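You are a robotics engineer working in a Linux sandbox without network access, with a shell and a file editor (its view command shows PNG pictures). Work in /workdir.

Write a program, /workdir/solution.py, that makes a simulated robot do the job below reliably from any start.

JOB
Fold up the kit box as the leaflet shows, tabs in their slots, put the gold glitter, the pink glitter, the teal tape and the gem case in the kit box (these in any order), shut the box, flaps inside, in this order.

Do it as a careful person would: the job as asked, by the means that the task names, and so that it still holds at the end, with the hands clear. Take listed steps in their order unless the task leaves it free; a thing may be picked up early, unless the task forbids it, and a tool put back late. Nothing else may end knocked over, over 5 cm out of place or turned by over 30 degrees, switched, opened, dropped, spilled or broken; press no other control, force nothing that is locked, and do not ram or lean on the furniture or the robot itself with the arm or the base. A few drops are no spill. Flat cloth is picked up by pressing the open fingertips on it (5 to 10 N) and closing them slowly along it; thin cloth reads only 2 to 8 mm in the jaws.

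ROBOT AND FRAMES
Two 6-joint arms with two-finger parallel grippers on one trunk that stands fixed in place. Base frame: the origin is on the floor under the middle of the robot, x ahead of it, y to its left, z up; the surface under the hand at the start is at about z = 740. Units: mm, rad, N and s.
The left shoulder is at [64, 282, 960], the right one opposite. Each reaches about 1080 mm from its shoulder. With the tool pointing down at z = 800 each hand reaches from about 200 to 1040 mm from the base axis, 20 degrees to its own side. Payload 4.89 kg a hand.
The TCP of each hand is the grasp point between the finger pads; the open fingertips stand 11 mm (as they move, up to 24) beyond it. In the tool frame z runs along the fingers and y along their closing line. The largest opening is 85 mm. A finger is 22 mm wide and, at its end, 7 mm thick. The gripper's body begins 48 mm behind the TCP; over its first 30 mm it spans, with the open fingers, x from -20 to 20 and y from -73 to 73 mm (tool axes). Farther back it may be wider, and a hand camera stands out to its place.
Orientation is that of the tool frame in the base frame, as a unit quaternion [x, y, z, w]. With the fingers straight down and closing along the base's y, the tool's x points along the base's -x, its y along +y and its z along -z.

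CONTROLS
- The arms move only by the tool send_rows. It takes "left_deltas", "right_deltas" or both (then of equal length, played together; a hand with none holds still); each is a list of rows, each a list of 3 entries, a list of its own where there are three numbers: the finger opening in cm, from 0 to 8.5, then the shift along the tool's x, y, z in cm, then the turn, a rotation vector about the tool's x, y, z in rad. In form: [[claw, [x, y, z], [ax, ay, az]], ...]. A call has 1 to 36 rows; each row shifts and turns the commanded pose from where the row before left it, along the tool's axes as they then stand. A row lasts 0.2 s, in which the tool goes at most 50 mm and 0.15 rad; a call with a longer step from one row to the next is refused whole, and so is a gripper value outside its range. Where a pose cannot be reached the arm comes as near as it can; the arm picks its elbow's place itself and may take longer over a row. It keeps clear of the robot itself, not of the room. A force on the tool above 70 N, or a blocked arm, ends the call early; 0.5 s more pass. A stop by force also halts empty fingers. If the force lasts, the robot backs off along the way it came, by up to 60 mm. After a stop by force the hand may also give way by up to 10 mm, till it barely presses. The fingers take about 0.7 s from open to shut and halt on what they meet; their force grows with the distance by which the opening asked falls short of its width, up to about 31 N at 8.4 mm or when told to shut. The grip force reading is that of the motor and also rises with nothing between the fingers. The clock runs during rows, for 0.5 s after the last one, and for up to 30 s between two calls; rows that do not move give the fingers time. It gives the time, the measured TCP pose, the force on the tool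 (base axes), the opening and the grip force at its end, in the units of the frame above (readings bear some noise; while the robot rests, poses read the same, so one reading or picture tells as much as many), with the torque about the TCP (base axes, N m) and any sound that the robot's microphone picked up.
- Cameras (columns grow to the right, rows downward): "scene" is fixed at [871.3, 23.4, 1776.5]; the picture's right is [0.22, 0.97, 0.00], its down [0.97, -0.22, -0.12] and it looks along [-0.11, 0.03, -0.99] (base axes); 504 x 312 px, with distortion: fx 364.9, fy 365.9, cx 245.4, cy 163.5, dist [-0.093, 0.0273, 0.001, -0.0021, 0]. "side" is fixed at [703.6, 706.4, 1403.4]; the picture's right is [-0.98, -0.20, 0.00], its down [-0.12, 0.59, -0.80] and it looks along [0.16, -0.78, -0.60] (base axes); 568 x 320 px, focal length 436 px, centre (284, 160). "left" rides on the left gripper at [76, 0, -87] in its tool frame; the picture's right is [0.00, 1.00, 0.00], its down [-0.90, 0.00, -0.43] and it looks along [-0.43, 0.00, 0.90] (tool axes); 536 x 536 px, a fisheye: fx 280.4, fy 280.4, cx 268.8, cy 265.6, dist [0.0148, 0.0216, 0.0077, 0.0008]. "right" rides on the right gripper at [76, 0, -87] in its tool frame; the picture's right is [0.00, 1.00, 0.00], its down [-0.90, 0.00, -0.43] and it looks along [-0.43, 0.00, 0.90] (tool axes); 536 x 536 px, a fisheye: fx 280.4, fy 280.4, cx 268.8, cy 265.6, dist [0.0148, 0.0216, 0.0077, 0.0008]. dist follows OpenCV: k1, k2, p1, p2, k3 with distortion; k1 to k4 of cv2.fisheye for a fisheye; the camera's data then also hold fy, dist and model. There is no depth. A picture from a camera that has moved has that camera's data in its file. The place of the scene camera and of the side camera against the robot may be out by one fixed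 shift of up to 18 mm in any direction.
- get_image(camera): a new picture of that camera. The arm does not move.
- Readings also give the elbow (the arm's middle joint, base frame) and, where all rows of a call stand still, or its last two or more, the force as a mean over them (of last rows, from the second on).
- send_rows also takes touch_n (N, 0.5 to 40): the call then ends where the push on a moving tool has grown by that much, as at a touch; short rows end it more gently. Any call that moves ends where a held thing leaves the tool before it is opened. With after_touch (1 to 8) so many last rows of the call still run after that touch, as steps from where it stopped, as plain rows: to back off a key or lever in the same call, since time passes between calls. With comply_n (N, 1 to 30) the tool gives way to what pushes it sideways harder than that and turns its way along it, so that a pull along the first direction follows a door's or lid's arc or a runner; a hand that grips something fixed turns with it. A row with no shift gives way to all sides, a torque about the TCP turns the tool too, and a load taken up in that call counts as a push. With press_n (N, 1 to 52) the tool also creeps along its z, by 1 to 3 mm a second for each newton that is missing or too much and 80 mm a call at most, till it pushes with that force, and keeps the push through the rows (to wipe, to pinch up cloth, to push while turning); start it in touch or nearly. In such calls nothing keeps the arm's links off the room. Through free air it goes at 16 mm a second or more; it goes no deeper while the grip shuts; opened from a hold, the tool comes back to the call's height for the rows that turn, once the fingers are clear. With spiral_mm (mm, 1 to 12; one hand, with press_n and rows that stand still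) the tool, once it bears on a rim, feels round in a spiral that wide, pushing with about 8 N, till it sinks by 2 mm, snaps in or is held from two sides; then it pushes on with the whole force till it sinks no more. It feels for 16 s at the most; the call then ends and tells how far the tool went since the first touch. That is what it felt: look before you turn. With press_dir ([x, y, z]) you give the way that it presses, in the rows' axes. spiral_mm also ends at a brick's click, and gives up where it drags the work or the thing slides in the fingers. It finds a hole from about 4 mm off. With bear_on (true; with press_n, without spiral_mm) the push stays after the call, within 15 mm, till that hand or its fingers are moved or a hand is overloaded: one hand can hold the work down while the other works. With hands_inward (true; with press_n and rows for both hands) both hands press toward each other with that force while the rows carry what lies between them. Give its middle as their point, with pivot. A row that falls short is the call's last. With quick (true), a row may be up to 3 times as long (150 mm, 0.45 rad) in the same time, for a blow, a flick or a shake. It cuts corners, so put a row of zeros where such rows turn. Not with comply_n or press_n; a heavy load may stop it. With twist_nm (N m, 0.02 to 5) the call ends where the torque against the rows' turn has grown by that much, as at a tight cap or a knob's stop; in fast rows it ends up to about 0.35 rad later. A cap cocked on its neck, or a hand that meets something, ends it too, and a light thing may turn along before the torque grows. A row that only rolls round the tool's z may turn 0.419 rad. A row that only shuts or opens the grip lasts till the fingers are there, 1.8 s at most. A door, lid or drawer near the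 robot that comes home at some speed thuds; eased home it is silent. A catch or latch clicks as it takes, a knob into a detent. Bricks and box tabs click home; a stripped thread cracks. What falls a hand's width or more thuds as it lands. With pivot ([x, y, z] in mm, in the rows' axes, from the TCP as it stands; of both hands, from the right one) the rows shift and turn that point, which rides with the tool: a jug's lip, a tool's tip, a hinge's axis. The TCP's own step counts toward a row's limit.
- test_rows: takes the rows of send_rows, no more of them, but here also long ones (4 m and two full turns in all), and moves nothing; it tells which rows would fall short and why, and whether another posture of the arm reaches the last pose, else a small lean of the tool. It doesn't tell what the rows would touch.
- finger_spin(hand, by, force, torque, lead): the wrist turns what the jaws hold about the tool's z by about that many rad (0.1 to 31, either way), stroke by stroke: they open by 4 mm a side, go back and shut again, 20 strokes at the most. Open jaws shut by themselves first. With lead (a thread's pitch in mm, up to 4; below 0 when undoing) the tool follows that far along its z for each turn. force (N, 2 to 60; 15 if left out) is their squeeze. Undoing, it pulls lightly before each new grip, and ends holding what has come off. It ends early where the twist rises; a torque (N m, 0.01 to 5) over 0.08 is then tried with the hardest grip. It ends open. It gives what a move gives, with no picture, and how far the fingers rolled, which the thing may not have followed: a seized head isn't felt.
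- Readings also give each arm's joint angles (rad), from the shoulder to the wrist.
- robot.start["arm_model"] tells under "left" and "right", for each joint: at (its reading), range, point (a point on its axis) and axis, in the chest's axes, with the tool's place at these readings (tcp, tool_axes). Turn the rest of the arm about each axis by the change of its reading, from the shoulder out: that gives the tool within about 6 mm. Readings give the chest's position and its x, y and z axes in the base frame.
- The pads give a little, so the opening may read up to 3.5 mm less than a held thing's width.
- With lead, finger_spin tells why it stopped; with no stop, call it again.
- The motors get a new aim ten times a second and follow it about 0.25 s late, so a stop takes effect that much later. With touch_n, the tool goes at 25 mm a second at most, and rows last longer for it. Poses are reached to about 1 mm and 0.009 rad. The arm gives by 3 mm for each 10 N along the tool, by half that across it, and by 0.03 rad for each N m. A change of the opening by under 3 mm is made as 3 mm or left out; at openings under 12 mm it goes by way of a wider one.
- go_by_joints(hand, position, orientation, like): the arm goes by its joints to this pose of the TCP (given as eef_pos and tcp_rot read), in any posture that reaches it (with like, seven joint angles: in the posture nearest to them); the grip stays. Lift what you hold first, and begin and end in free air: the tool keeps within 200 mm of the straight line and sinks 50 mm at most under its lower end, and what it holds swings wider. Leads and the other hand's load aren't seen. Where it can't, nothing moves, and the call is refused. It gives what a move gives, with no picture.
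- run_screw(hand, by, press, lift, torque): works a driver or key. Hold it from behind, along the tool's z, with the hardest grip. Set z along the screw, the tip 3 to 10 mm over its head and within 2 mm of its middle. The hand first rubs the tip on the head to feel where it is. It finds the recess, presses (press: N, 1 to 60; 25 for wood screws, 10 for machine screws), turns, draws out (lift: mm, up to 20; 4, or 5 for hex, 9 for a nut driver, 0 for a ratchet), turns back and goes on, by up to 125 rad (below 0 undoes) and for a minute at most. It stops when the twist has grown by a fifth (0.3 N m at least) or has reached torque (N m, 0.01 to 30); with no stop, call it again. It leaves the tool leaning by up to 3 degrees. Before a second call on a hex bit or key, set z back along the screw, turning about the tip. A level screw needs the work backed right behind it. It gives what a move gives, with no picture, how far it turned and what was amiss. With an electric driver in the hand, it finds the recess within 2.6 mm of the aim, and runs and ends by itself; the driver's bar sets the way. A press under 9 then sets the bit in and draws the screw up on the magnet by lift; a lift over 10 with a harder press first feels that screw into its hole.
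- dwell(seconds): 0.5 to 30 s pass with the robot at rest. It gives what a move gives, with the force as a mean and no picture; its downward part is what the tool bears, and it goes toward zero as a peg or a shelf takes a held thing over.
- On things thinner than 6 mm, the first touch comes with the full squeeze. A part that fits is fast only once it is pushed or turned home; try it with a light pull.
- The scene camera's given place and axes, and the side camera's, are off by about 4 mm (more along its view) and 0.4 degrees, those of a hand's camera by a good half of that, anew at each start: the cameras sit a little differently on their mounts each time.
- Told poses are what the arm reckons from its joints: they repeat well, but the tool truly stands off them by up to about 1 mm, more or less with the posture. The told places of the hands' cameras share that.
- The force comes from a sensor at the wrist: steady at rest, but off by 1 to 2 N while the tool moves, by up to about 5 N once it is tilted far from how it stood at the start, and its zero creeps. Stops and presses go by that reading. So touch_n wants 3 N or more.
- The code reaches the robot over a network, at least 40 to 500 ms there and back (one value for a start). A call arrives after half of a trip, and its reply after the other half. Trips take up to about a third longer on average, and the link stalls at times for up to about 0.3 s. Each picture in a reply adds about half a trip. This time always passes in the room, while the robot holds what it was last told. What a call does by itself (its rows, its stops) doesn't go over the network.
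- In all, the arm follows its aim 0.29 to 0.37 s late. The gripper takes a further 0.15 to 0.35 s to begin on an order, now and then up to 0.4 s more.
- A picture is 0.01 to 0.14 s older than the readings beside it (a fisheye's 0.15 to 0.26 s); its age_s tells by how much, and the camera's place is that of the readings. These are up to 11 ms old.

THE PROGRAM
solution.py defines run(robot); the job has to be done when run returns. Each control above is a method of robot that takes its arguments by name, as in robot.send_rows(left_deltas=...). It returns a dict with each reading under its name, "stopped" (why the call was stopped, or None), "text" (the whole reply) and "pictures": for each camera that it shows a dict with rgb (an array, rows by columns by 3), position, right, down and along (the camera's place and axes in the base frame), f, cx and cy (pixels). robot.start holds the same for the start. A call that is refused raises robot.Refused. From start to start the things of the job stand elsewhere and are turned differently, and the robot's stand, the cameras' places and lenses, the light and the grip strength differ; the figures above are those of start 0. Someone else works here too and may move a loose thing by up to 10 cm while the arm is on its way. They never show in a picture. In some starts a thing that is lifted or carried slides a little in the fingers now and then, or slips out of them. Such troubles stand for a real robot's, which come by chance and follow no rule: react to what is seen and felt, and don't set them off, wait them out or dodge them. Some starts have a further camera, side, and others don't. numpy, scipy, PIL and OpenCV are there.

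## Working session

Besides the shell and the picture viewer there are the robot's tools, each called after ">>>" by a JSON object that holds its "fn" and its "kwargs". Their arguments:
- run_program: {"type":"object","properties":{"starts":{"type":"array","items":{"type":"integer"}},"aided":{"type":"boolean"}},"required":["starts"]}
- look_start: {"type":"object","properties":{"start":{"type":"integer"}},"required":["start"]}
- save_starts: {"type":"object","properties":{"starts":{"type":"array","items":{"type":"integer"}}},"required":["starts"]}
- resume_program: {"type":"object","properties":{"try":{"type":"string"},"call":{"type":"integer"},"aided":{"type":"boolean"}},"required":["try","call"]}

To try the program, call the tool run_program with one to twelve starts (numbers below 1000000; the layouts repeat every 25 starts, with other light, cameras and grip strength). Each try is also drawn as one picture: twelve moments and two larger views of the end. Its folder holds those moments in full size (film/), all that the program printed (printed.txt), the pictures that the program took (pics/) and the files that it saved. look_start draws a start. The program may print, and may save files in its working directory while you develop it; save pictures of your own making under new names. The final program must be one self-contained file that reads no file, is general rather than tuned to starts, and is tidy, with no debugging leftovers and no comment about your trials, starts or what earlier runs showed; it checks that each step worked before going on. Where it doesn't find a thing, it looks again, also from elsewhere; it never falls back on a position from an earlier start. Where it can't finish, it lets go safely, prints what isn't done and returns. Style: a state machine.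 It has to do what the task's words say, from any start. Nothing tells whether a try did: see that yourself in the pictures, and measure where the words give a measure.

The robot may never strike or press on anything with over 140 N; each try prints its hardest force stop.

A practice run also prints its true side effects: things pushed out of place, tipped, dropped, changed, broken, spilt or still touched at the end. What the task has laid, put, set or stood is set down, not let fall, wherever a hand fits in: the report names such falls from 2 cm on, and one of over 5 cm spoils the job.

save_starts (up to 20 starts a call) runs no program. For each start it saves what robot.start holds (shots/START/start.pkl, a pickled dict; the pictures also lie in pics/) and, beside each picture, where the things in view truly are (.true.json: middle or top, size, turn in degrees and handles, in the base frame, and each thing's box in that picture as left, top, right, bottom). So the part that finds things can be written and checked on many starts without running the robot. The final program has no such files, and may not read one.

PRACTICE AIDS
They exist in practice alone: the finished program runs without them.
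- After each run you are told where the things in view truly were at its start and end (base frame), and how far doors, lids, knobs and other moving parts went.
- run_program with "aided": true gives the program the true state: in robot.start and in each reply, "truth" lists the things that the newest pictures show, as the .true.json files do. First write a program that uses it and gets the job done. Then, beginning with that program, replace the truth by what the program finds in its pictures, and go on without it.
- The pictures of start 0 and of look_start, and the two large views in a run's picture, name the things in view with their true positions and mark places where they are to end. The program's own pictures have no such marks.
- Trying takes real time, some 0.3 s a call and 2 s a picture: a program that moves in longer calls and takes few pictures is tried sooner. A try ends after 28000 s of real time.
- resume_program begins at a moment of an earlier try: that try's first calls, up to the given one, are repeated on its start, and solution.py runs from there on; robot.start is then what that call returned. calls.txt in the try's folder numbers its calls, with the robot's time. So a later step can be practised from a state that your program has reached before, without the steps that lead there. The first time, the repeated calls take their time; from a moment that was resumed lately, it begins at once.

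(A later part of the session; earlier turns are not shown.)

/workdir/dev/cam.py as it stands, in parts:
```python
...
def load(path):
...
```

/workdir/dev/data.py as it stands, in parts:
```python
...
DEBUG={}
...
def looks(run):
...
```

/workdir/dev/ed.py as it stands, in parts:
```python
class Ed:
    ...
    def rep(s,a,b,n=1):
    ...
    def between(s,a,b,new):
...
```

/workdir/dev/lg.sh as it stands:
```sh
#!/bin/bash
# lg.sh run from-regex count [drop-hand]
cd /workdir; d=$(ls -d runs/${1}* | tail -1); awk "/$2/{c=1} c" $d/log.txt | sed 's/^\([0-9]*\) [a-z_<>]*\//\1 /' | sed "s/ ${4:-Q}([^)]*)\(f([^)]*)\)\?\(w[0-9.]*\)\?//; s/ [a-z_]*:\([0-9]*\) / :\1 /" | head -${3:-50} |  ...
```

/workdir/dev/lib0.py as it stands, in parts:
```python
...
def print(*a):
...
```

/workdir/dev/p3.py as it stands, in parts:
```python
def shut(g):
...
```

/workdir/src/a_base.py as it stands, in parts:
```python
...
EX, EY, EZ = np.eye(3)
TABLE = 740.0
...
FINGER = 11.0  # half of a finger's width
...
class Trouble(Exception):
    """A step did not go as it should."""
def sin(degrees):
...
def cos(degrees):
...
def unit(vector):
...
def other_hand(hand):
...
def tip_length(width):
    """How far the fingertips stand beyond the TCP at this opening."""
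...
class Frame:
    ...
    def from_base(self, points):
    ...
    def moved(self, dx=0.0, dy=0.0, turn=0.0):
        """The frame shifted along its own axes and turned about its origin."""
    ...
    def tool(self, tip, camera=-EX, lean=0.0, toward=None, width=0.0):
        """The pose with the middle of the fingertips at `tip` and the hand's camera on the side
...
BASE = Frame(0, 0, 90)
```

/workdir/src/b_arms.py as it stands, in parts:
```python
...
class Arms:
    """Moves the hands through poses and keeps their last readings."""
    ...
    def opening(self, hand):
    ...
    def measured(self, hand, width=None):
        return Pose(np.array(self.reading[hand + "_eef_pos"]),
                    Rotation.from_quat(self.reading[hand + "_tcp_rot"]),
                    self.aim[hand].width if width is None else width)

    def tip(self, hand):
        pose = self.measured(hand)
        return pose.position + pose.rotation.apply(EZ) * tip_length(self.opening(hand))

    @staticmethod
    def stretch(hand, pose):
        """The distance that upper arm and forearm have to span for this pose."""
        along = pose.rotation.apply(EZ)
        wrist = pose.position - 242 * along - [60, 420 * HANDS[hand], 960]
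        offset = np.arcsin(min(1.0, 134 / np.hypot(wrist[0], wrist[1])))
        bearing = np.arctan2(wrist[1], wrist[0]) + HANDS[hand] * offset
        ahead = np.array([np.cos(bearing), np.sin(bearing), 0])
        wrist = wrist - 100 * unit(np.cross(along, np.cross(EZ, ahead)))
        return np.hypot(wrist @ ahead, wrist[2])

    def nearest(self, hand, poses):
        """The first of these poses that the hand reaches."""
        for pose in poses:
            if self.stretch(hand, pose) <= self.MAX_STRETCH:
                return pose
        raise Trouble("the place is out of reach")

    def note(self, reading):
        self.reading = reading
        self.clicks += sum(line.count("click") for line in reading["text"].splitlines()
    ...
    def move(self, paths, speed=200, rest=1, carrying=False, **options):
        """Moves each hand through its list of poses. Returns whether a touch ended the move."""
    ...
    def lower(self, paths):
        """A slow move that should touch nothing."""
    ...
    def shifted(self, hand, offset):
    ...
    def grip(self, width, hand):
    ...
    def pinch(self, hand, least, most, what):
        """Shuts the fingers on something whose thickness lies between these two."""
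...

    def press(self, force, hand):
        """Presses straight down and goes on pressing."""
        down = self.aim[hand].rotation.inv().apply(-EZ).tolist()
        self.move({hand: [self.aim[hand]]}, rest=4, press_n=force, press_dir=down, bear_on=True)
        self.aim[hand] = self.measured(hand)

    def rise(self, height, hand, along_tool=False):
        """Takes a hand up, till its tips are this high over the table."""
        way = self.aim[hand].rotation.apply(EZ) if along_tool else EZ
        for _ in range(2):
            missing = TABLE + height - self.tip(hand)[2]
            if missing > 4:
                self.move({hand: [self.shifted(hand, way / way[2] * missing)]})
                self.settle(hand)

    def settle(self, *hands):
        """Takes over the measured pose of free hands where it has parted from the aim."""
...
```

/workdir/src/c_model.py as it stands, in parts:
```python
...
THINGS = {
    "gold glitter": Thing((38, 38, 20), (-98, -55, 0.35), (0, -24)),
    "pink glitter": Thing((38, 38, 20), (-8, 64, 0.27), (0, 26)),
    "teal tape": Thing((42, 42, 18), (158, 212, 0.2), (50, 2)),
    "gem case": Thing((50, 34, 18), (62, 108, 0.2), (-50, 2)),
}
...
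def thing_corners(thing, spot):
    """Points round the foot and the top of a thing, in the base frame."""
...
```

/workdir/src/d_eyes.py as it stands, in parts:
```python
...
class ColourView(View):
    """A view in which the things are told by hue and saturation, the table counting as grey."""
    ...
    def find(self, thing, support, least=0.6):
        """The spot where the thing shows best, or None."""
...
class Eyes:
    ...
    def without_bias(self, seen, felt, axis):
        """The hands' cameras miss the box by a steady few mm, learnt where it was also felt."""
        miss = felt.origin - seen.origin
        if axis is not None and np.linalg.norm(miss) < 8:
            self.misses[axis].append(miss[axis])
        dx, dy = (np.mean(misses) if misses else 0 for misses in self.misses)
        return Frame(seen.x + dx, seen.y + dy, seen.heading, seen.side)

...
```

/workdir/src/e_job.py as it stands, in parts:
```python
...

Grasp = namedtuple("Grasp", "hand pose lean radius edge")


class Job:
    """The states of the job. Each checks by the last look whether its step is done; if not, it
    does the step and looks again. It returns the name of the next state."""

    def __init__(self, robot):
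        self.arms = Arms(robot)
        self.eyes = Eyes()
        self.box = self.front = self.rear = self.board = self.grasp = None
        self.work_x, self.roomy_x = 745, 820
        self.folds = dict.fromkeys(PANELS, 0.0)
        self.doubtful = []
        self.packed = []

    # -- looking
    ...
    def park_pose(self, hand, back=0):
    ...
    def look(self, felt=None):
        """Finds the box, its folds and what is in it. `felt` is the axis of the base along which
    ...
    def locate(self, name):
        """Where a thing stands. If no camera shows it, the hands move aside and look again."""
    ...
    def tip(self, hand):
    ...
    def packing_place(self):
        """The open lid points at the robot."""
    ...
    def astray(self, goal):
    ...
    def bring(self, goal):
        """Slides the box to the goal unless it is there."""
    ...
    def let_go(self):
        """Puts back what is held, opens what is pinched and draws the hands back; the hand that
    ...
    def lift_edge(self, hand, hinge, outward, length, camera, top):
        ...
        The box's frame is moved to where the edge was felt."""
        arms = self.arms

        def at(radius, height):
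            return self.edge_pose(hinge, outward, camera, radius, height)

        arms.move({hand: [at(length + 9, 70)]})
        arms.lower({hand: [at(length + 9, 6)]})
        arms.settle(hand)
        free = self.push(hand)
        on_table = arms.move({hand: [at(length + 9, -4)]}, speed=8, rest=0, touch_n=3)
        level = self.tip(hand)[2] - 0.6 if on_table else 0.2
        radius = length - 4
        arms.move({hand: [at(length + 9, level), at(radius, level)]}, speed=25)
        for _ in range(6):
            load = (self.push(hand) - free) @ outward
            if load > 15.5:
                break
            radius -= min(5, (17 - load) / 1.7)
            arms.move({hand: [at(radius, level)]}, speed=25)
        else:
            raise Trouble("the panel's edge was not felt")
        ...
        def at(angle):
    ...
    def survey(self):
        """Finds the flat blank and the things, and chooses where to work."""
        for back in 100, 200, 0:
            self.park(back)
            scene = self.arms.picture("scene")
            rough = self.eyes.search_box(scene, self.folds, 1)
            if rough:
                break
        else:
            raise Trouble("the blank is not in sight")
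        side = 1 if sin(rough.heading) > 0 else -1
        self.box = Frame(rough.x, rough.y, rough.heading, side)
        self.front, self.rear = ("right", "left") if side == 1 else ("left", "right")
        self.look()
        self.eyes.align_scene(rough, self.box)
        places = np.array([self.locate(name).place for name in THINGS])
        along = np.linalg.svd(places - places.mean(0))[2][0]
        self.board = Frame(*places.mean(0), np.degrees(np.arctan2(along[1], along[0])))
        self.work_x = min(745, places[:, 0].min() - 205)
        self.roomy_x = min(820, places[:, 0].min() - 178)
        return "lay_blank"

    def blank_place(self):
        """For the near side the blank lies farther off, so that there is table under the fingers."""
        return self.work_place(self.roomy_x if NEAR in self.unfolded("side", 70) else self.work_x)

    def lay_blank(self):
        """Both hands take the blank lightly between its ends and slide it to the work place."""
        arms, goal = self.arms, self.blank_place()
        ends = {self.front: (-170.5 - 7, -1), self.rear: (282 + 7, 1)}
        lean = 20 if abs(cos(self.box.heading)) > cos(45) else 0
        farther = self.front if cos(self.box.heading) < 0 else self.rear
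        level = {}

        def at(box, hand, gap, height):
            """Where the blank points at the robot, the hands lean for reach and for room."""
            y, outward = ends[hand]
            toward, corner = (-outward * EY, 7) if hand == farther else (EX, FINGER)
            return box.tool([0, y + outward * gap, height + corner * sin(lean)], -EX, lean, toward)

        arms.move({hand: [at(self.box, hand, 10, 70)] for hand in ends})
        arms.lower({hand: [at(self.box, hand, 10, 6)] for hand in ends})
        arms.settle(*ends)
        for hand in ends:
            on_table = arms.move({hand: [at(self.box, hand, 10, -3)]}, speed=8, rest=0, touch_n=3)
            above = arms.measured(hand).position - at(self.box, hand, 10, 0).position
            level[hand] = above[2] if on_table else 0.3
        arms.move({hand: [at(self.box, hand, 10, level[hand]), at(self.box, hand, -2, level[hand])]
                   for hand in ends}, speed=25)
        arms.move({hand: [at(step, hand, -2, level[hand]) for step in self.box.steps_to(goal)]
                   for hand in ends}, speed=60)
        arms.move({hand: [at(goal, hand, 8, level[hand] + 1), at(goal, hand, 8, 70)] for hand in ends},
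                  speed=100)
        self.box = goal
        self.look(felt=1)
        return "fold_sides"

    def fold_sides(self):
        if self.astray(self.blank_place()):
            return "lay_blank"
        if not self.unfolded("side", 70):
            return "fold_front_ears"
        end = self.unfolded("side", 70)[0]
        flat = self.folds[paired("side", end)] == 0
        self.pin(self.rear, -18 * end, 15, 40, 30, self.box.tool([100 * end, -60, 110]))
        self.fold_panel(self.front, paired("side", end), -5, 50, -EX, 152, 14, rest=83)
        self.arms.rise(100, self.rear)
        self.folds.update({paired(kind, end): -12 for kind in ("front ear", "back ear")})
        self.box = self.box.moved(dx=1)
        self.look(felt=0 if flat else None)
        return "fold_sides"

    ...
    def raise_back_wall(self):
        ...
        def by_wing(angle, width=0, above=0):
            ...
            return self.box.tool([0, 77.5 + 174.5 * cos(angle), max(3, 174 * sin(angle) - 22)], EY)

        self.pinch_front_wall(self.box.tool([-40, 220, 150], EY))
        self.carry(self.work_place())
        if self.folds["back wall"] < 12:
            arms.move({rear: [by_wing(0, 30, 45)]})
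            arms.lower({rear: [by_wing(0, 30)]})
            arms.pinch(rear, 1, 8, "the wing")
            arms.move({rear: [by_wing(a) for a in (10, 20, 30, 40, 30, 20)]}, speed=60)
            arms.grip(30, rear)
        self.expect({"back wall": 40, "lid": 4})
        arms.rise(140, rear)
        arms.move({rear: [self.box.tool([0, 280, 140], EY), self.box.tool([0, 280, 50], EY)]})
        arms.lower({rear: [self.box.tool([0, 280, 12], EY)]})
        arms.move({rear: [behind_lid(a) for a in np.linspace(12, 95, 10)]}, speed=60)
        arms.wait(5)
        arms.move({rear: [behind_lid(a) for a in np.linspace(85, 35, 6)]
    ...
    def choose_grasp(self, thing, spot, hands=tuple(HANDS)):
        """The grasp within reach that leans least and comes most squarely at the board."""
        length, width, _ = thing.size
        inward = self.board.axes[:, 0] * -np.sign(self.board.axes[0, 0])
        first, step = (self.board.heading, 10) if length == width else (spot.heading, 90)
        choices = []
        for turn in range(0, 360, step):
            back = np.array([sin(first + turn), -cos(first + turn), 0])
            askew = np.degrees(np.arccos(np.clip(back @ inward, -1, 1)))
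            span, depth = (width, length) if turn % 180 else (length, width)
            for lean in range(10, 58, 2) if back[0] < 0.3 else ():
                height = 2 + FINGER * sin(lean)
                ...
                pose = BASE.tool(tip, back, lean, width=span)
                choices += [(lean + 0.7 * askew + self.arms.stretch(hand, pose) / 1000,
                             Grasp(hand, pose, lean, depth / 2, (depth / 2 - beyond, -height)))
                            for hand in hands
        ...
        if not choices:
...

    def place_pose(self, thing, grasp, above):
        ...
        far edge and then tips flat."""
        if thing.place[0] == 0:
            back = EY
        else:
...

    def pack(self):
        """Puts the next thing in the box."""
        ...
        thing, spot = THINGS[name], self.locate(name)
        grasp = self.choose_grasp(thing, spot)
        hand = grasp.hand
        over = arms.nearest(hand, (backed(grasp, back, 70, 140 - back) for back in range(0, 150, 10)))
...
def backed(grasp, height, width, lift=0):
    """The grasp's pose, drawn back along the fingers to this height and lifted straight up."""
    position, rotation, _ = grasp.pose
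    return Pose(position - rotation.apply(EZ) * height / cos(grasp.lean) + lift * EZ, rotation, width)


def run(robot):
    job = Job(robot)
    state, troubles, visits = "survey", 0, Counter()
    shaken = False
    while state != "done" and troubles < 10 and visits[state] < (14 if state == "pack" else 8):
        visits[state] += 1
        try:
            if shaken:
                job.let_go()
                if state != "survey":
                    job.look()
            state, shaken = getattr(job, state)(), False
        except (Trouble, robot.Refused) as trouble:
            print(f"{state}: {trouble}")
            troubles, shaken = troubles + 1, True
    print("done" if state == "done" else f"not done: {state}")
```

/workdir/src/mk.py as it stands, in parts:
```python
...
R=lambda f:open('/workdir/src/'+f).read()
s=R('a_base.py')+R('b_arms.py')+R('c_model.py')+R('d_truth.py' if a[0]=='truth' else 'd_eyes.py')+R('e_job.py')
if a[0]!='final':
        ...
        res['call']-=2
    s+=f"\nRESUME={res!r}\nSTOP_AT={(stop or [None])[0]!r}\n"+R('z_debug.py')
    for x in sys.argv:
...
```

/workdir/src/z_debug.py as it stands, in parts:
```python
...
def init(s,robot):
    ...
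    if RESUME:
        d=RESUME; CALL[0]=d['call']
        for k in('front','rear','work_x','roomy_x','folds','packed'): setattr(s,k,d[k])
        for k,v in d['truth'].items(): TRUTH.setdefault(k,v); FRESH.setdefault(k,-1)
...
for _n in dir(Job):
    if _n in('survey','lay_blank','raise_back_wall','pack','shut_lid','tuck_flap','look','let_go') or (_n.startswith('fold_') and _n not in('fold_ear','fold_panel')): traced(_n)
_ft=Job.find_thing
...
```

```bash
cd /workdir; d=$(ls -d runs/042_start36*); awk '/== lay_blank/{c++} c>=1' $d/log.txt | head -10 | cut -c1-150; for d in runs/042* runs/038*; do echo $d; grep -E "lay_blank:(1002|1004|99[0-9]) " $d/log.txt | grep -v TOUCH | grep -vE ":995" | cut -d' ' -f3- | cut -c1-100 | paste - - ; done 2>/dev/null | head -60
```

```text
== lay_blank after call 13 t=6
14 lay_blank:995 L(-0,299,69.5) F(-0,-188,71.2) |-1,1,0
15 lay_blank/lower:203 L(-0,299,5.6) F(-0,-188,7.2) |-1,1,0
16 lay_blank:999 F(-0,-188,-0.4) |-1,1,0 TOUCH
17 lay_blank:999 L(-0,299,-0.1) |-1,1,0 TOUCH
18 lay_blank:1002 L(1,287,1.0)f(-1,2,3) F(-0,-176,-0.2) |-1,1,0
19 lay_blank:1004 L(45,266,2.2)f(-3,1,8) F(-9,-194,-0.1) |11,-16,-6
20 lay_blank:1006 L(47,275,69.7) F(-10,-204,70.3) |11,-13,-6
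21 look/hover:695 L(-10,155,164.8) F(-10,-65,165.2) |-2,6,1
LOOK d(-0,0,0) m0.54 err(1.3,-6.0,-0.3)
runs/042_start26
F(-0,-176,-0.1)f(-0,-3,0) L(-0,288,0.2)f(-0,3,0) |1,1,-0	F(-58,-369,-0.7)f(-1,-3,0) L(37,85,0.2)f(1,4,1) |-21,-196,12
F(0,-176,-0.3)f(-0,-3,0) L(0,288,0.3)f(-0,3,1) |-0,1,-0	F(-52,-176,-0.5)f(0,-4,-0) L(-52,288,0.2)f(1,4,0) |-52,1,0
runs/042_start31
L(-0,288,-0.2)f(0,4,0) F(-0,-177,-1.4)f(-1,-4,-0) |1,1,-0	L(2,266,-0.2)f(-0,4,2) F(58,-195,-1.5)f(-0,-3,0) |37,-19,7
L(-1,288,-0.4)f(0,4,0) F(-0,-177,-1.1)f(0,-4,0) |-2,1,-0	L(-39,288,-0.4)f(1,3,0) F(-40,-177,-1.4)f(1,-4,0) |-41,1,-0
runs/042_start35
L(-0,288,-0.1)f(-0,3,0) F(-0,-177,-0.2)f(1,-2,0) |2,1,-0	L(21,216,0.2)f(-0,4,0) F(25,-248,-0.0)f(-0,-2,-1) |26,-71,0
L(0,288,-0.4)f(-0,3,1) F(-0,-176,-0.4)f(-1,-3,-1) |-2,1,-0	L(-83,288,-0.5)f(1,2,0) F(-83,-176,-0.2)f(1,-2,-1) |-85,1,-0
runs/042_start36
L(1,287,1.0)f(-1,2,3) F(-0,-176,-0.2) |-1,1,0	L(45,266,2.2)f(-3,1,8) F(-9,-194,-0.1) |11,-16,-6
L(-0,288,1.8)f(-1,3,4) F(-0,-176,-0.4) |-0,1,-0	L(-51,288,2.1)f(2,0,5) F(-59,-174,1.9)f(2,0,5) |-33,4,1
L(1,288,2.0)f(-1,2,3) F(-0,-176,-0.3) |0,2,-0	L(-9,290,2.1)f(2,-0,5) F(-29,-172,0.1) |-16,5,-1
runs/042_start39
L(-0,288,-0.3)f(1,2,-1) F(-0,-176,0.2)f(-0,-2,0) |-1,0,0	L(34,95,-0.5)f(1,4,-0) F(27,-369,0.2)f(0,-3,0) |30,-192,-1
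L(0,288,-0.1) F(-0,-176,0.2) |-2,1,-0	L(-47,288,-0.0)f(2,2,-1) F(-48,-176,0.1) |-50,1,-0
runs/042_start41
L(0,288,-0.5)f(-0,3,0) F(0,-176,-0.1)f(0,-3,0) |0,1,0	L(51,242,-0.5)f(-0,3,0) F(5,-220,0.1)f(-0,-3,-0) |23,-44,-6
L(-0,288,-0.3)f(0,4,0) F(0,-176,-0.1)f(0,-3,0) |-3,1,-0	L(-40,288,-0.4)f(0,3,0) F(-42,-177,-0.2)f(0,-2,1) |-44,1,-0
runs/042_start42
L(0,288,0.1)f(-1,2,1) F(-0,-176,0.3)f(-1,-3,1) |1,1,-0	L(14,307,0.1)f(-0,3,0) F(77,-153,-0.1)f(-0,-2,1) |54,23,8
L(-0,288,0.2)f(-0,3,1) F(0,-176,-0.0)f(-0,-2,0) |-2,1,-0	L(-70,288,0.1)f(0,2,1) F(-73,-176,-0.0)f(0,-3,-0) |-74,1,-0
runs/042_start43
L(-0,288,-0.4)f(1,3,0) F(-0,-177,-0.1)f(-0,-3,-0) |3,0,-0	L(85,280,-0.4)f(0,3,0) F(-5,-175,-0.0)f(-1,-2,0) |32,-1,-11
L(-0,288,0.1)f(1,3,0) F(0,-177,0.1)f(-0,-3,0) |-1,1,-0	L(-63,289,-0.5)f(1,3,0) F(-67,-176,0.1)f(0,-3,0) |-66,1,-0
runs/042_start44
L(-0,287,-0.2)f(0,3,-0) F(-0,-176,0.6)f(0,-3,0) |2,0,1	L(87,223,0.3)f(1,4,-1) F(-68,-214,0.4)f(-1,-3,1) |-7,-49,-19
L(-1,288,-0.0)f(-0,4,0) F(-0,-176,0.7)f(0,-3,-0) |0,1,-0	L(-35,288,-0.2)f(-0,4,-1) F(-36,-176,0.3)f(1,-3,0) |-35,1,-0
runs/042_start45
L(1,288,-0.4)f(1,4,-1) F(1,-177,-0.0)f(0,-4,0) |3,0,0	L(86,133,-0.3)f(2,4,-1) F(-101,-292,0.1)f(-1,-3,0) |-28,-132,-24
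L(0,288,-0.4)f(1,4,-0) F(0,-176,-0.2)f(-0,-3,0) |0,1,1	L(-56,289,-0.4)f(1,4,-0) F(-58,-176,-0.3)f(0,-2,0) |-57,2,0
runs/038_start10
runs/038_start13
runs/038_start2
runs/038_start3
runs/038_start5
runs/038_start9
```

```bash
cd /workdir; cat dev/t_item.py | head -40; grep -c LOST runs/042*/log.txt | tr '\n' ' '; grep -h LOST runs/042*/log.txt | awk '{print $2}' | sort | uniq -c; cat src/z_eyes.py; cat dev/ed.py
```

```text
exec(open('/workdir/dev/data.py').read())
from layouts import truth
import os
for cam in('scene','side'):
  M={n:[] for n in THINGS}; O={n:[] for n in THINGS}; dev=[]; hd=[]; t0=time.time()
  for n in range(40):
    f=f'shots/{n}/pics/000_{cam}.png'
    if not os.path.exists(f): continue
    p=load(f); T=truth(n); v=ColourView(p,(850,0),600,0.7); E=[]
    for k,t in THINGS.items():
        s=v.find(t,8); M[k].append(DEBUG['mark']); O[k]+=DEBUG['fits']
        if s is None: print(cam,n,k,'NONE',round(DEBUG['mark'],2),end='; '); continue
        E.append(s.place-T[k]['centre'][:2])
        if np.linalg.norm(E[-1])>25: print(cam,n,k,'FAR',E[-1].round(),end='; ')
        if k=='gem case': hd.append((s.heading-T[k]['yaw']+90)%180-90)
    if E: dev.append(np.abs(E-np.mean(E,0)).max())
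  print('\n',cam,{k:(round(min(M[k]),2),round(np.median(M[k]),2),max(O[k]+[0])) for k in M},'dev',np.round(np.percentile(dev,[50,100]),1),'gem heading',np.round(np.percentile(hd,[0,50,100])),round((time.time()-t0)/40,2))
for run in sorted(glob.glob('runs/03[457]*')):
    Ls=[L for L in looks(run) if 'pack:' in L['where'] and L['camera']!='scene']; o=[]
    for L,k in zip(Ls,THINGS):
        T=L['truth'][k]; s=ColourView(load(L['file']),np.array(T['centre'])+[10,-10,0],110,1.5).find(THINGS[k],8)
        o.append(f"{L['camera'][0]}{DEBUG['mark']:.2f}"+(f"({s.place[0]-T['centre'][0]:.1f},{s.place[1]-T['centre'][1]:.1f})"+(f"{(s.heading-T['yaw']+90)%180-90:.0f}" if k=='gem case' else '') if s else 'NONE'))
    if o: print(run[5:],*o)
runs/042_start26/log.txt:0 runs/042_start31/log.txt:2 runs/042_start35/log.txt:0 runs/042_start36/log.txt:1 runs/042_start39/log.txt:2 runs/042_start41/log.txt:1 runs/042_start42/log.txt:1 runs/042_start43/log.txt:1 runs/042_start44/log.txt:4 runs/042_start45/log.txt:3      13 fold_front_wall/roll_inner_wall:947
      1 pack:1220
      1 pinch/grip:210

class Ed:
    def __init__(s,p): s.p='/workdir/src/'+p; s.s=open(s.p).read()
    def __enter__(s): return s
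    def __exit__(s,t,*a):
        if t is None: open(s.p,'w').write(s.s)
    def rep(s,a,b,n=1):
        assert s.s.count(a)==n,(a,s.s.count(a)); s.s=s.s.replace(a,b)
    def between(s,a,b,new):
        i=s.s.index(a); j=s.s.index(b,i) if b else len(s.s); s.s=s.s[:i]+new+s.s[j:]
```

View /workdir/runs/042_start44/film.png

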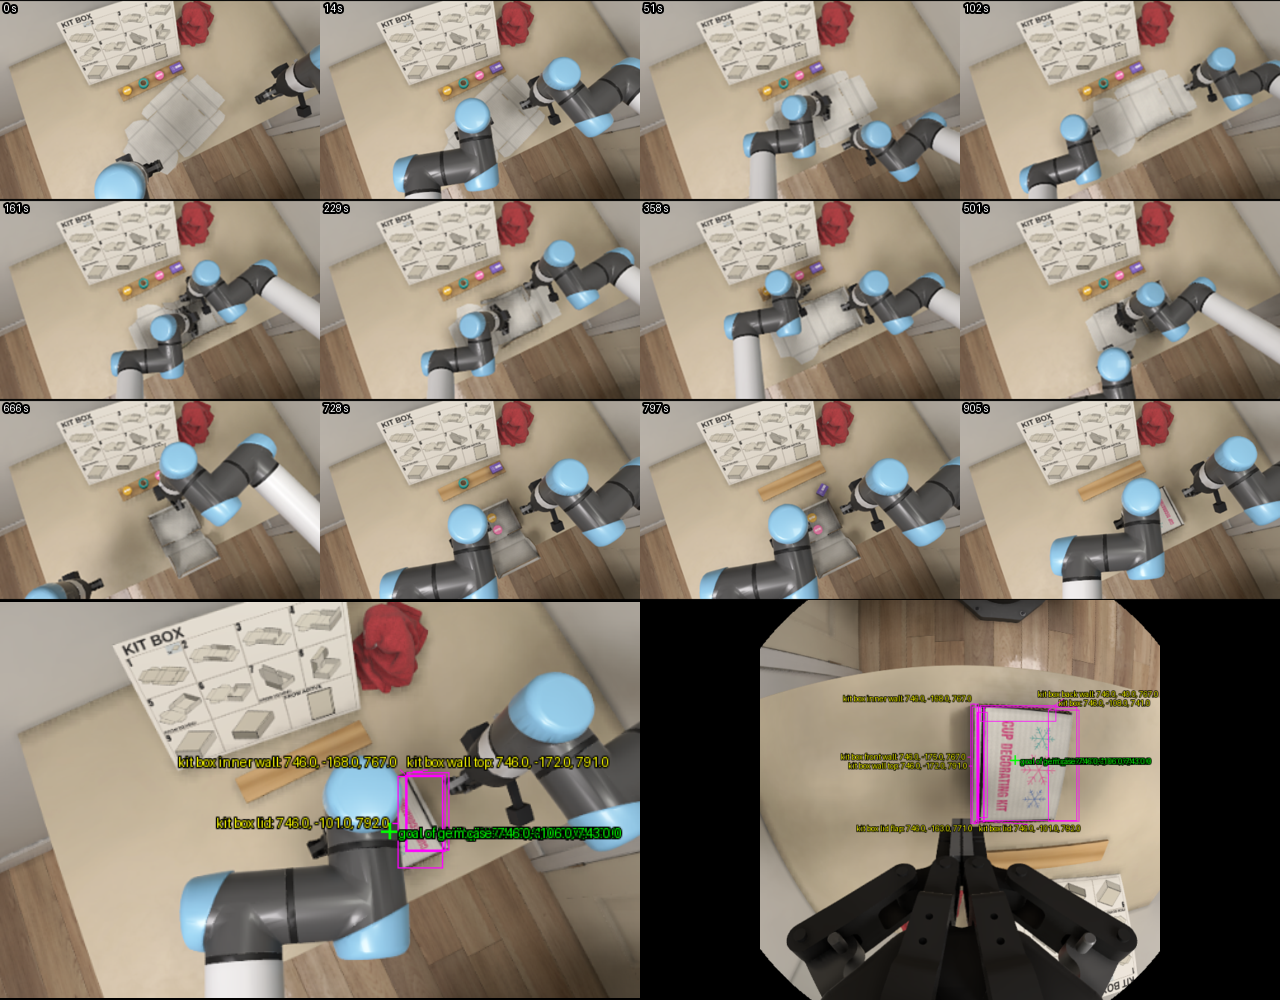

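```bash
cd /workdir; cat dev/data.py; cat > dev/t_cont.py <<'EOF'
exec(open('/workdir/dev/data.py').read())
for run in sorted(glob.glob('runs/042*')):
    Ls=[L for L in looks(run) if L['camera']!='scene' and 'hover' in L['where'] and len(L['packed'])==3 and L['folds']['lid']<45][:2]
    o=[]
    for k,t in THINGS.items():
        r=[]
        for L in Ls:
            T=L['truth'][k]; b=L['truth']['kit box']['centre']
            s=ColourView(load(L['file']),np.array(b),120,1).find(t,3,0.0)
            r.append(f"{DEBUG['mark']:.2f}"+(f"({s.place[0]-T['centre'][0]:.0f},{s.place[1]-T['centre'][1]:.0f})"+(f"{(s.heading-T['yaw']+90)%180-90:.0f}" if k=='gem case' else '') if s else ''))
        o.append(k[:3]+' '+' '.join(r))
    print(run[-2:],*o)
EOF
python3 dev/t_cont.py
```

```text
import sys,json,glob,time; sys.path.insert(0,'/workdir/dev')
from cam import load
DEBUG={}
for f in('a_base','b_arms','c_model','d_eyes'): exec(open(f'/workdir/src/{f}.py').read())
def tbox(L):
    T,FR=L['truth'],L['fresh']; b=T['kit box']; yaw=b['yaw']
    for n in('kit box front wall','kit box wall top','kit box inner wall','kit box back wall','kit box lid'):
        if n in T and FR[n]==FR['kit box'] and abs(b.get('tilt',0))<2:
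            a=T[n]['axis']; y2=np.degrees(np.arctan2(a[1],a[0])); yaw+=((y2-yaw+90)%180-90)/2; break
    return Frame(b['centre'][0],b['centre'][1],yaw+90,L['side'] or 1)
def tfolds(L):
    o=dict(L['folds'])
    for n,t in L['truth'].items():
        if 'now' in t and n.startswith('kit box'):
            k=n[8:].replace('lid flap','flap').replace('lid wing','wing')
            k=k.replace('left','near' if L['side']==1 else 'far').replace('right','far' if L['side']==1 else 'near'); o[k]=t['now']
    return o
def looks(run):
    Ls=[json.loads(l) for l in open(run+'/looks.jsonl')]
    fs=sorted(f for f in glob.glob(run+'/pics/*.png') if not f.split('/')[-1].startswith('000_'))
    fs=fs[-len(Ls):]
    for L,f in zip(Ls,fs): assert f.endswith(L['camera']+'.png'),(f,L['camera']); L['file']=f
    return Ls
def pairs(run):
    Ls=looks(run); return [(a,b) for a,b in zip(Ls,Ls[1:]) if '/look:' in a['where'] and '/look:' in b['where'] and a['camera']=='left' and b['call']==a['call']+1]
def overlay(v,pose,folds):
    d=v.draw(pose,Shape(folds)); im=np.clip(v.rgb,0,255).astype(np.uint8); c=np.repeat(((v.merit+1)*110).astype(np.uint8)[...,None],3,2)
    e=(d>0)&(cv2.erode(d,np.ones((3,3)))==0); c[e]=(255,0,0); return im,c
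26 gol 0.76(2,-1) 0.79(1,2) pin 0.92(1,-1) 0.95(-1,2) tea 0.97(1,-0) 0.97(-0,1) gem 0.98(1,-0)0 0.98(-1,3)0
31 gol 0.76(1,-1) 0.71(-0,5) pin 0.91(1,-1) 0.90(0,5) tea 0.97(1,-1) 0.95(1,4) gem 0.98(1,-1)0 0.96(0,5)0
35 gol 0.79(1,-3) 0.75(-2,2) pin 0.94(-0,-3) 0.92(-2,2) tea 0.97(-0,-2) 0.97(-3,2) gem 0.97(-0,-3)-1 0.97(-2,2)1
36 gol 0.78(2,-4) 0.76(2,2) pin 0.92(2,-3) 0.92(2,1) tea 0.97(3,-3) 0.97(2,1) gem 0.97(2,-4)-1 0.97(2,1)-1
39 gol 0.79(1,-1) 0.78(4,3) pin 0.94(-1,-1) 0.94(2,3) tea 0.96(-0,-1) 0.95(2,3) gem 0.98(-1,-1)0 0.97(3,2)0
41 gol 0.80(-1,-2) 0.77(4,0) pin 0.94(-2,-2) 0.91(4,0) tea 0.97(-2,-1) 0.97(4,-0) gem 0.97(-2,-2)0 0.95(4,0)0
42 gol 0.78(2,-3) 0.73(-2,-1) pin 0.94(2,-2) 0.91(-1,-1) tea 0.97(1,-2) 0.96(-3,-2) gem 0.95(1,-2)-1 0.96(-3,-1)-1
43 gol 0.78(-2,-2) 0.78(2,1) pin 0.93(-3,-2) 0.95(1,1) tea 0.97(-3,-2) 0.97(0,1) gem 0.95(-4,-1)0 0.97(-0,0)0
44 gol 0.78(0,-3) 0.84(2,-1) pin 0.93(-1,-3) 0.92(1,-1) tea 0.96(-1,-2) 0.97(-0,-1) gem 0.57(-8,3)1 0.00
45 gol 0.77(1,-1) 0.77(0,-2) pin 0.94(0,-1) 0.94(-1,-2) tea 0.97(0,-0) 0.97(-1,-1) gem 0.95(-0,0)-1 0.97(-1,-2)-1
```

```bash
cd /workdir/src; cp -r /workdir/src /workdir/dev/src_042; cat > /tmp/e1.py <<'EOF'
exec(open('/workdir/dev/ed.py').read())
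with Ed('b_arms.py') as e:
    e.between('    def press(self, force, hand):','    def rise(','''    def press(self, force, hand, shift=0):
        """Presses straight down, also while the hand shifts, and goes on pressing."""
        down = self.aim[hand].rotation.inv().apply(-EZ).tolist()
        self.move({hand: [self.shifted(hand, shift)]}, speed=25, rest=4,
                  press_n=force, press_dir=down, bear_on=True)
        self.aim[hand] = self.measured(hand)

''')
with Ed('c_model.py') as e:
    e.rep('(0, -24))','(3, -22))'); e.rep('(0, 26))','(3, 27))'); e.rep('(50, 2))','(52, 3))'); e.rep('(-50, 2))','(-46, 3))')
with Ed('d_eyes.py') as e:
    e.rep('np.linalg.norm(miss) < 8:','abs(miss[axis]) < 4.5 and np.linalg.norm(miss) < 8:')
    e.between('    @staticmethod\n    def contents','    @staticmethod\n    def search_box','''    @staticmethod
    def contents(pictures, box):
        """The spots of the things that the pictures show in the open box, by name."""
        views = [ColourView(picture, box.origin, 120, 1) for picture in pictures.values()]
        found = {}
        for name, thing in THINGS.items():
            spots = [spot for spot in (view.find(thing, 3, 0.4) for view in views)
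                     if spot and (np.abs(box.from_base([*spot.place, TABLE])) < [80, 60, 1]).all()]
            if spots:
                found[name] = spots[0]._replace(place=np.mean([spot.place for spot in spots], 0))
        return found

''')
with Ed('e_job.py') as e:
    e.rep('''        self.packed = []
''','''        self.packed, self.slides, self.failed_ways = {}, Counter(), []
        self.step = "survey"
''')
    e.rep('"hand pose lean radius edge"','"hand pose back lean radius edge"')
    e.rep('[at(length + 9, -4)]','[at(length + 9, -7)]')
    e.rep('[at(self.box, hand, 10, -3)]','[at(self.box, hand, 10, -7)]')
    e.rep('level[hand] = above[2] if on_table else 0.3','level[hand] = above[2] - 0.6 if on_table else 0.0')
    e.rep('''                   for hand in ends}, speed=60)
''','''                   for hand in ends}, speed=60)
        rode_up = any(arms.tip(hand)[2] - TABLE - level[hand] > 1.6 + FINGER * sin(lean)
                      for hand in ends)
''')
    e.rep('self.look(felt=1)','self.look(felt=None if rode_up else 1)')
    e.rep('''        self.box = self.box.moved(dx=1)
''','''        self.box = self.box.moved(dx=1)  # the pressing hand draws the card along a little
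''')
    e.rep('''[by_wing(a) for a in (10, 20, 30, 40, 30, 20)]}, speed=60)''','''[by_wing(a) for a in (10, 20, 30, 40, 30, 20)]}, speed=60, carrying=True)''')
    e.rep('''            span, depth = (width''','''            cost = 0.7 * askew + 60 * sum(back @ way > cos(25) for way in self.failed_ways)
            span, depth = (width''')
    e.rep('''(lean + 0.7 * askew + self.arms.stretch(hand, pose) / 1000,
                             Grasp(hand, pose, lean, depth''','''(cost + lean + self.arms.stretch(hand, pose) / 1000,
                             Grasp(hand, pose, back, lean, depth''')
    e.rep('if thing.place[0] == 0:','if abs(thing.place[0]) < 20:')
    e.between('    def pack(self):','        grasp = self.choose_grasp(thing, spot)\n','''    def slide_thing(self, name, spot, goal):
        """The shut fingers press lightly on a thing's top and slide it to an (x, y) of the box."""
        arms, hand = self.arms, "left" if spot.place[1] > 0 else "right"
        x, y, _ = self.box.from_base([*spot.place, TABLE])
        self.slides[name] += 1
        arms.move({hand: [self.box.tool([x, y, 150], EY), self.box.tool([x, y, 62], EY)],
                   other_hand(hand): [self.park_pose(other_hand(hand))]})
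        arms.move({hand: [self.box.tool([x, y, 8], EY)]}, touch_n=4, rest=0)
        arms.press(5, hand)
        arms.press(5, hand, self.box.axes @ [goal[0] - x, goal[1] - y, 0])
        arms.rise(215, hand)
        self.look()

    def misplaced(self, name):
        """Whether a thing in the box lies where another is to go, or where the flaps go."""
        thing, spot = THINGS[name], self.packed[name]
        corners = self.box.from_base(thing_corners(thing, spot))
        off_place = np.linalg.norm(corners.mean(0)[:2] - thing.place) > 12
        return (np.abs(corners[:, 0]).max() > 79 or corners[:, 1].min() < -52
                or off_place and len(self.packed) < len(THINGS))

    def pack(self):
        """Puts the next thing in the box, or makes room first."""
        arms = self.arms
        for name, spot in self.packed.items():
            if self.misplaced(name) and self.slides[name] < 3:
                self.slide_thing(name, spot, THINGS[name].place)
                return "pack"
        name = next((name for name in THINGS if name not in self.packed), None)
        if name is None:
            return "shut_lid"
        if self.astray(self.packing_place()):
            self.bring(self.packing_place())
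            arms.rise(215, self.front)
            self.look()
        thing, spot = THINGS[name], self.locate(name)
        place = self.box.from_base([*spot.place, TABLE])[:2]
        wall = np.clip(place, [-88, -68], [88, 200])
        if 5 < np.linalg.norm(place - wall) < 58 and self.slides[name] < 3:
            self.slide_thing(name, spot, wall + 72 * unit(place - wall))
            return "pack"
''')
    e.rep('''        arms.settle(hand)
        arms.lower({hand: [backed(grasp, 0, wide)]})
        arms.pinch(hand, 14, wide - 6, f"the {name}")
        self.grasp, held = grasp, arms.opening(hand)
''','''        arms.settle(hand)
        self.failed_ways.append(grasp.back)
        arms.lower({hand: [backed(grasp, 0, wide)]})
        arms.pinch(hand, 14, wide - 6, f"the {name}")
        self.grasp, self.failed_ways, held = grasp, [], arms.opening(hand)
''')
    e.rep('''    position, rotation, _ = grasp.pose
''','''    position, rotation, _ = grasp.pose
''')
    e.rep('''        self.look()
        return "shut_lid"

''','''        self.look()
        return "shut_lid"

    def recover(self):
        """After trouble: lets go, looks afresh and takes the broken-off step up again."""
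        self.let_go()
        if self.step != "survey":
            self.look()
        return self.step

    def give_up(self):
        """Lets go and tells what is not done."""
        try:
            self.let_go()
        except (Trouble, self.arms.robot.Refused) as trouble:
            print(f"The hands could not be drawn back: {trouble}")
        missing = [f"putting the {name} in" for name in THINGS if name not in self.packed]
        folding = [] if self.step in ("pack", "shut_lid") else ["folding the box"]
        print("Not done: " + ", ".join(folding + missing + ["shutting the box"]) + ".")
        return "stopped"

''')
    e.between('def run(robot):',None,'''def run(robot):
    job, state, visits = Job(robot), "survey", Counter()
    while state not in ("done", "stopped"):
        visits[state] += 1
        if visits[state] > MOST_VISITS.get(state, 8):
            state = "give_up"
        elif state != "recover":
            job.step = state
        try:
            state = getattr(job, state)()
        except (Trouble, robot.Refused) as trouble:
            print(f"{state}: {trouble}")
            state = "recover"
    if state == "done":
        print("The box is folded, packed and shut.")
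''')
    e.rep('''

class Job:''','''
MOST_VISITS = {"fold_sides": 14, "pack": 24, "recover": 14}


class Job:''')
with Ed('z_debug.py') as e:
    e.rep("""for k in('front','rear','work_x','roomy_x','folds','packed'): setattr""","""for k in('front','rear','work_x','roomy_x','folds'): setattr""")
    e.rep("'tuck_flap',","'tuck_flap','give_up',")
EOF
python3 /tmp/e1.py; cat > /workdir/dev/faults/drop.py <<'EOF'

# drops the carried thing at chosen places of the box frame (x, y, height)
DROPS=[(20,-95,60),(-10,-34,40),None,(10,-70,62),None,(60,-34,40),(-55,-36,35)]
_mv=Arms.move; ND=[0]
def mv(s,paths,speed=200,rest=1,carrying=False,**o):
    j=JOB[0]
    if carrying and speed==120 and j.grasp:
        d=DROPS[ND[0]] if ND[0]<len(DROPS) else None; ND[0]+=1
        if d:
            (h,p),=paths.items(); q=p[-1]; t=j.box.from_base(q.position+q.rotation.apply(EZ)*tip_length(40))
            a=q._replace(position=q.position+j.box.axes@[d[0]-t[0],d[1]-t[1],0])
            _mv(s,{h:[p[0],a,a._replace(position=a.position+[0,0,d[2]-66])]},120); s.grip(s.opening(h)+8,h); j.grasp=None
            raise Trouble('injected drop')
    return _mv(s,paths,speed,rest,carrying,**o)
Arms.move=mv
EOF
./mk.py eyes 042_start45 pack fault=drop
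```

```text
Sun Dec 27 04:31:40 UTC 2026
resume 042_start45 call 263
```

>>> {"fn": "resume_program", "kwargs": {"try": "042_start45", "call": 263, "aided": true}}

```text
start 45: the program ran to its end; ended at 791 s after 87 calls; force stops 0; side effects: kb tape is still touched; gold glitter was let fall 4 cm into its place; picture: runs/043_start45/film.png
truly, at the start (base frame, mm): kit box middle [771.0, 28.0, 741.0], turned 24.0 degrees; gold glitter middle [987.0, 184.0, 758.0], turned -94.0 degrees; kit box inside top [770.0, 30.0, 743.0], turned 24.0 degrees; pink glitter middle [977.0, 34.0, 758.0], turned -94.0 degrees; teal tape middle [982.0, 109.0, 757.0], turned -94.0 degrees; gem case middle [972.0, -46.0, 757.0], turned -94.0 degrees; kit box left lid wing middle [606.0, 153.0, 741.0], turned to 0.0 degrees (shut 90.0, open 0.0); kit box lid flap middle [666.0, 266.0, 741.0], turned to 0.0 degrees (shut 90.0, open 0.0); kit box lid middle [699.0, 191.0, 741.0], turned to -0.0 degrees (shut 90.0, open 0.0); kit box left back ear middle [632.0, 67.0, 741.0], turned to 0.0 degrees (shut 90.0, open 0.0); kit box back wall middle [734.0, 112.0, 741.0], turned to -0.0 degrees (shut 90.0, open 0.0); kit box right lid wing middle [790.0, 235.0, 741.0], turned to 0.0 degrees (shut 90.0, open 0.0); kit box left side middle [669.0, -17.0, 741.0], turned to -0.0 degrees (shut 90.0, open 0.0); kit box left front ear middle [707.0, -101.0, 741.0], turned to -0.0 degrees (shut 90.0, open 0.0); kit box right back ear middle [836.0, 157.0, 741.0], turned to 0.0 degrees (shut 90.0, open 0.0); kit box inner wall middle [831.0, -107.0, 741.0], turned to -0.0 degrees (shut 90.0, open 0.0)
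truly, at the end (base frame, mm): kit box middle [747.0, 1.0, 741.0], turned 90.0 degrees; gold glitter middle [772.0, 2.0, 753.0], turned -80.0 degrees; kit box inside top [746.0, 1.0, 743.0], turned 90.0 degrees; pink glitter middle [720.0, 4.0, 753.0], turned -91.0 degrees; teal tape middle [880.0, 18.0, 876.0], turned 0.0 degrees; gem case middle [972.0, -46.0, 757.0], turned -94.0 degrees; kit box wall top middle [811.0, 1.0, 791.0], turned to 93.4 degrees (shut 90.0, open 0.0); kit box front wall middle [814.0, 1.0, 767.0], turned to 89.4 degrees (shut 90.0, open 0.0); kit box inner wall middle [807.0, 1.0, 766.0], turned to 85.8 degrees (shut 90.0, open 0.0); kit box right front ear middle [811.0, 58.0, 767.0], turned to 89.6 degrees (shut 90.0, open 0.0); kit box left front ear middle [811.0, -56.0, 767.0], turned to 89.6 degrees (shut 90.0, open 0.0); goods board middle [979.0, 69.0, 744.0], turned -94.0 degrees; kit box right side middle [747.0, 88.0, 767.0], turned to 89.8 degrees (shut 90.0, open 0.0); kit box left side middle [747.0, -86.0, 767.0], turned to 89.8 degrees (shut 90.0, open 0.0); kit box right back ear middle [684.0, 59.0, 767.0], turned to 90.2 degrees (shut 90.0, open 0.0); kit box left back ear middle [685.0, -58.0, 767.0], turned to 90.8 degrees (shut 90.0, open 0.0)
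truly, parts that move: kit box left lid wing turns from 90 (shut) to 0 (open) degrees: 0 at the start, 0 to 157.9 on the way, 90.2 at the end; kit box lid flap turns from 90 (shut) to 0 (open) degrees: 0 at the start, 0 to 114.3 on the way, 61 at the end; kit box lid turns from 90 (shut) to 0 (open) degrees: -0 at the start, -1 to 22.2 on the way, 8.8 at the end; kit box left back ear turns from 90 (shut) to 0 (open) degrees: 0 at the start, -25.5 to 153.9 on the way, 90.8 at the end; kit box back wall turns from 90 (shut) to 0 (open) degrees: -0 at the start, -1.3 to 39.9 on the way, 36.5 at the end; kit box right lid wing turns from 90 (shut) to 0 (open) degrees: 0 at the start, 0 to 157.6 on the way, 93.9 at the end; kit box left side turns from 90 (shut) to 0 (open) degrees: -0 at the start, -0 to 145.3 on the way, 89.8 at the end; kit box left front ear turns from 90 (shut) to 0 (open) degrees: -0 at the start, -25.5 to 149.9 on the way, 89.6 at the end
pack: injected drop
pack: out of reach
recover: out of reach
recover: out of reach
recover: out of reach
recover: out of reach
recover: out of reach
recover: out of reach
recover: out of reach
recover: out of reach
pack: injected drop
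pack: injected drop
pack: out of reach
recover: out of reach
recover: out of reach
The hands could not be drawn back: out of reach
Not done: putting the teal tape in, putting the gem case in, shutting the box.
```

```bash
cd /workdir; dev/lg.sh 043 '== pack' 60 | cut -c1-260; sed -n 1,200p runs/043*/log.txt | grep -m2 -n "reach" | cut -c1-600
```

```text
== pack after call 266 t=638
THING gold m0.90 [-2.0, -0.3] (0, 8.0)
268 :1486 L(184,-229,159.5)w70.7 F(-341,92,215.9) |1,1,0
THING gold m0.92 [0.6, 0.5] (0, 8.0)
270 :1486 L(186,-234,46.1)w55.6 |1,1,0
271 :1486 L(184,-242,16.2)w55.6 |1,1,0
272 :1486 L(184,-242,13.7)w37.4 |1,1,0
273 :1484 L(19,-95,71.8)w37.4 |1,1,0 gold[18,-94,77]t14
274 :1486 L(20,-95,72.9)w45.5 |1,1,0 gold[17,-92,10]t0
!! TROUBLE pack injected drop
275 :1486 L(20,-95,215.1)w45.5 |1,1,0
276 :1486 L(111,30,215.4) F(-109,30,216.0) |1,1,0
LOOK d(-0,1,0) m0.49 err(0.6,-0.0,0.1)
== pack after call 278 t=660
THING gold m0.69 [4.0, -0.3] (0, 0.0)
280 :1486 L(17,-96,61.6) F(-342,93,214.4) |0,1,-0
281 :1486 L(17,-96,19.4) |0,1,-0 TOUCH
282 :1486 L(17,-96,19.4)f(2,1,5) |0,1,-0
283 :1486 L(17,-141,19.2)f(0,1,5) |0,1,-0 gold[17,-128,10]t0
284 :1486 L(18,-139,84.3) |0,1,-0
!! TROUBLE pack out of reach
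285 :1486 L(20,-137,105.5) |0,1,-0
!! TROUBLE let_go out of reach
286 :1486 L(20,-135,119.2) |0,1,-0
!! TROUBLE let_go out of reach
287 :1486 L(21,-133,140.4) |0,1,-0
!! TROUBLE let_go out of reach
288 :1486 L(22,-132,152.1) |0,1,-0
!! TROUBLE let_go out of reach
289 :1486 L(22,-130,164.3) |0,1,-0
!! TROUBLE let_go out of reach
290 :1486 L(23,-128,179.8) |0,1,-0
!! TROUBLE let_go out of reach
291 :1486 L(25,-126,191.2) |0,1,-0
!! TROUBLE let_go out of reach
292 :1486 L(25,-124,202.2) |0,1,-0
!! TROUBLE let_go out of reach
293 :1486 L(26,-122,214.7) |0,1,-0
294 :1486 L(108,29,216.0) F(-109,30,214.7) |0,1,-0
LOOK d(0,-0,0) m0.49 err(1.0,-0.4,0.1)
== pack after call 296 t=687
THING gold m0.90 [-0.8, -0.3] (0, 0.0)
298 :1486 L(17,-127,150.7)w70.3 F(-341,94,215.2) |0,1,-0
THING gold m0.86 [1.4, 1.0] (0, 0.0)
300 :1486 L(19,-125,37.1)w56.3 |0,1,-0
301 :1486 L(18,-130,7.4)w56.3 |0,1,-0
302 :1486 L(18,-131,4.5)w37.4 |0,1,-0
303 :1484 L(-9,-34,50.1)w37.4 |0,1,-0 gold[-10,-33,56]t10
304 :1486 L(-9,-34,51.1)w45.5 |0,1,-0 gold[-9,-31,13]t0
!! TROUBLE pack injected drop
305 :1486 L(-10,-34,215.4)w45.5 |0,1,-0
306 :1486 L(110,30,214.7) F(-109,31,215.0) |0,1,-0
LOOK d(0,-0,-0) m0.50 err(1.1,-0.5,0.0) gold
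== pack after call 308 t=708
309 :1486 L(339,93,214.9) F(-10,-31,62.6) |1,1,0
310 :1486 F(-10,-31,22.7) |1,1,0 TOUCH
311 :1486 F(-10,-31,22.6)f(0,1,5) |1,1,0
312 :1486 F(4,-23,22.7)f(-1,-1,5) |1,1,0 gold[0,-26,13]t0
313 :1486 F(3,-23,213.8) |1,1,0
314 :1486 L(109,31,214.8) F(-111,31,215.1) |1,1,0
23:!! TROUBLE pack out of reach
25:!! TROUBLE let_go out of reach
```

```bash
cd /workdir; dev/lg.sh 043 '^314' 60 | cut -c1-200; cat > /tmp/t.py <<'EOF'
exec(open('/workdir/dev/data.py').read())
for x,y,z in((885,18,19),(885,18,84),(885,18,105),(885,18,200),(840,18,19),(840,18,215),(745,0,215),(885,-18,19)):
    print(x,y,z,[round(Arms.stretch('left',BASE.tool([x,y,z+l*.2],-EX,l))) for l in (0,10,20,30)])
EOF
python3 /tmp/t.py
```

```text
314 :1486 L(109,31,214.8) F(-111,31,215.1) |1,1,0
LOOK d(-0,0,0) m0.49 err(1.0,-0.1,0.1) gold
== pack after call 316 t=724
THING pink m0.90 [0.4, 1.0] (0, 8.0)
318 :1486 L(33,-225,160.5)w70.3 F(-341,95,215.1) |0,1,-0
THING pink m0.91 [1.5, 0.8] (0, 8.0)
320 :1486 L(34,-219,46.9)w56.3 |0,1,-0
321 :1486 L(33,-233,17.6)w56.3 |0,1,-0
322 :1486 L(33,-234,15.0)f(1,-1,2)w38.1 |0,1,-0
323 :1486 L(3,20,82.2)w38.1 |0,1,-0 pink[3,22,87]t24
324 :1486 L(3,20,14.7)w38.1 |0,1,-0 pink[3,22,19]t24 TOUCH
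325 :1486 L(3,20,16.1)w48.3 |0,1,-0 pink[3,27,13]t0
326 :1486 L(3,19,215.8)w48.3 |0,1,-0
327 :1486 L(110,30,214.3) F(-109,31,214.8) |0,1,-0
LOOK d(-0,-1,0) m0.50 err(0.9,-0.6,0.2) gold pink
== pack after call 329 t=750
THING teal m0.94 [-0.2, 0.4] (0, 8.0)
331 :1486 L(109,-232,157.5)w70.0 F(-341,94,214.6) |1,1,-0
THING teal m0.98 [0.8, 0.5] (0, 8.0)
333 :1486 L(110,-227,44.5)w59.8 |1,1,-0
334 :1486 L(108,-236,17.1)w59.8 |1,1,-0
335 :1486 L(108,-237,13.9)w39.5 |1,1,-0
336 :1484 L(10,-69,75.4)w39.5 |1,1,-0 teal[11,-70,79]t18
337 :1486 L(10,-70,76.8)w47.9 |1,1,-0 teal[14,-111,9]t180
!! TROUBLE pack injected drop
338 :1486 L(10,-69,214.9)w47.6 |1,1,-0
339 :1486 L(108,30,215.5) F(-109,31,214.5) |1,1,-0
LOOK d(-0,-0,-0) m0.46 err(0.7,-0.8,-0.2) gold pink
== pack after call 341 t=773
THING teal m0.97 [-0.9, -0.4] (0, 0.0)
343 :1486 L(15,-109,61.7) F(-341,90,215.3) |1,1,0
344 :1486 L(14,-109,10.7) |1,1,0 TOUCH
345 :1486 L(14,-109,7.8)f(2,2,5) |1,1,0
346 :1486 L(15,-140,7.2)f(1,2,6) |1,1,0 teal[13,-140,9]t180
347 :1486 L(15,-138,61.6) |1,1,0 teal[14,-139,63]t180
!! TROUBLE pack out of reach
348 :1486 L(16,-137,91.0) |1,1,0 teal[15,-137,93]t179
!! TROUBLE let_go out of reach
349 :1486 L(17,-135,110.9) |1,1,0 teal[16,-135,113]t179
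!! TROUBLE let_go out of reach
== give_up after call 349 t=790
350 :1486 L(19,-132,132.9) |1,1,0 teal[17,-133,135]t179
!! TROUBLE let_go out of reach
== end 791.0
885 18 19 [811, 769, 732, 701]
885 18 84 [818, 776, 736, 703]
885 18 105 [822, 779, 739, 705]
885 18 200 [845, 801, 759, 721]
840 18 19 [770, 729, 692, 662]
840 18 215 [810, 767, 725, 687]
745 0 215 [740, 698, 657, 620]
885 -18 19 [827, 786, 750, 720]
```

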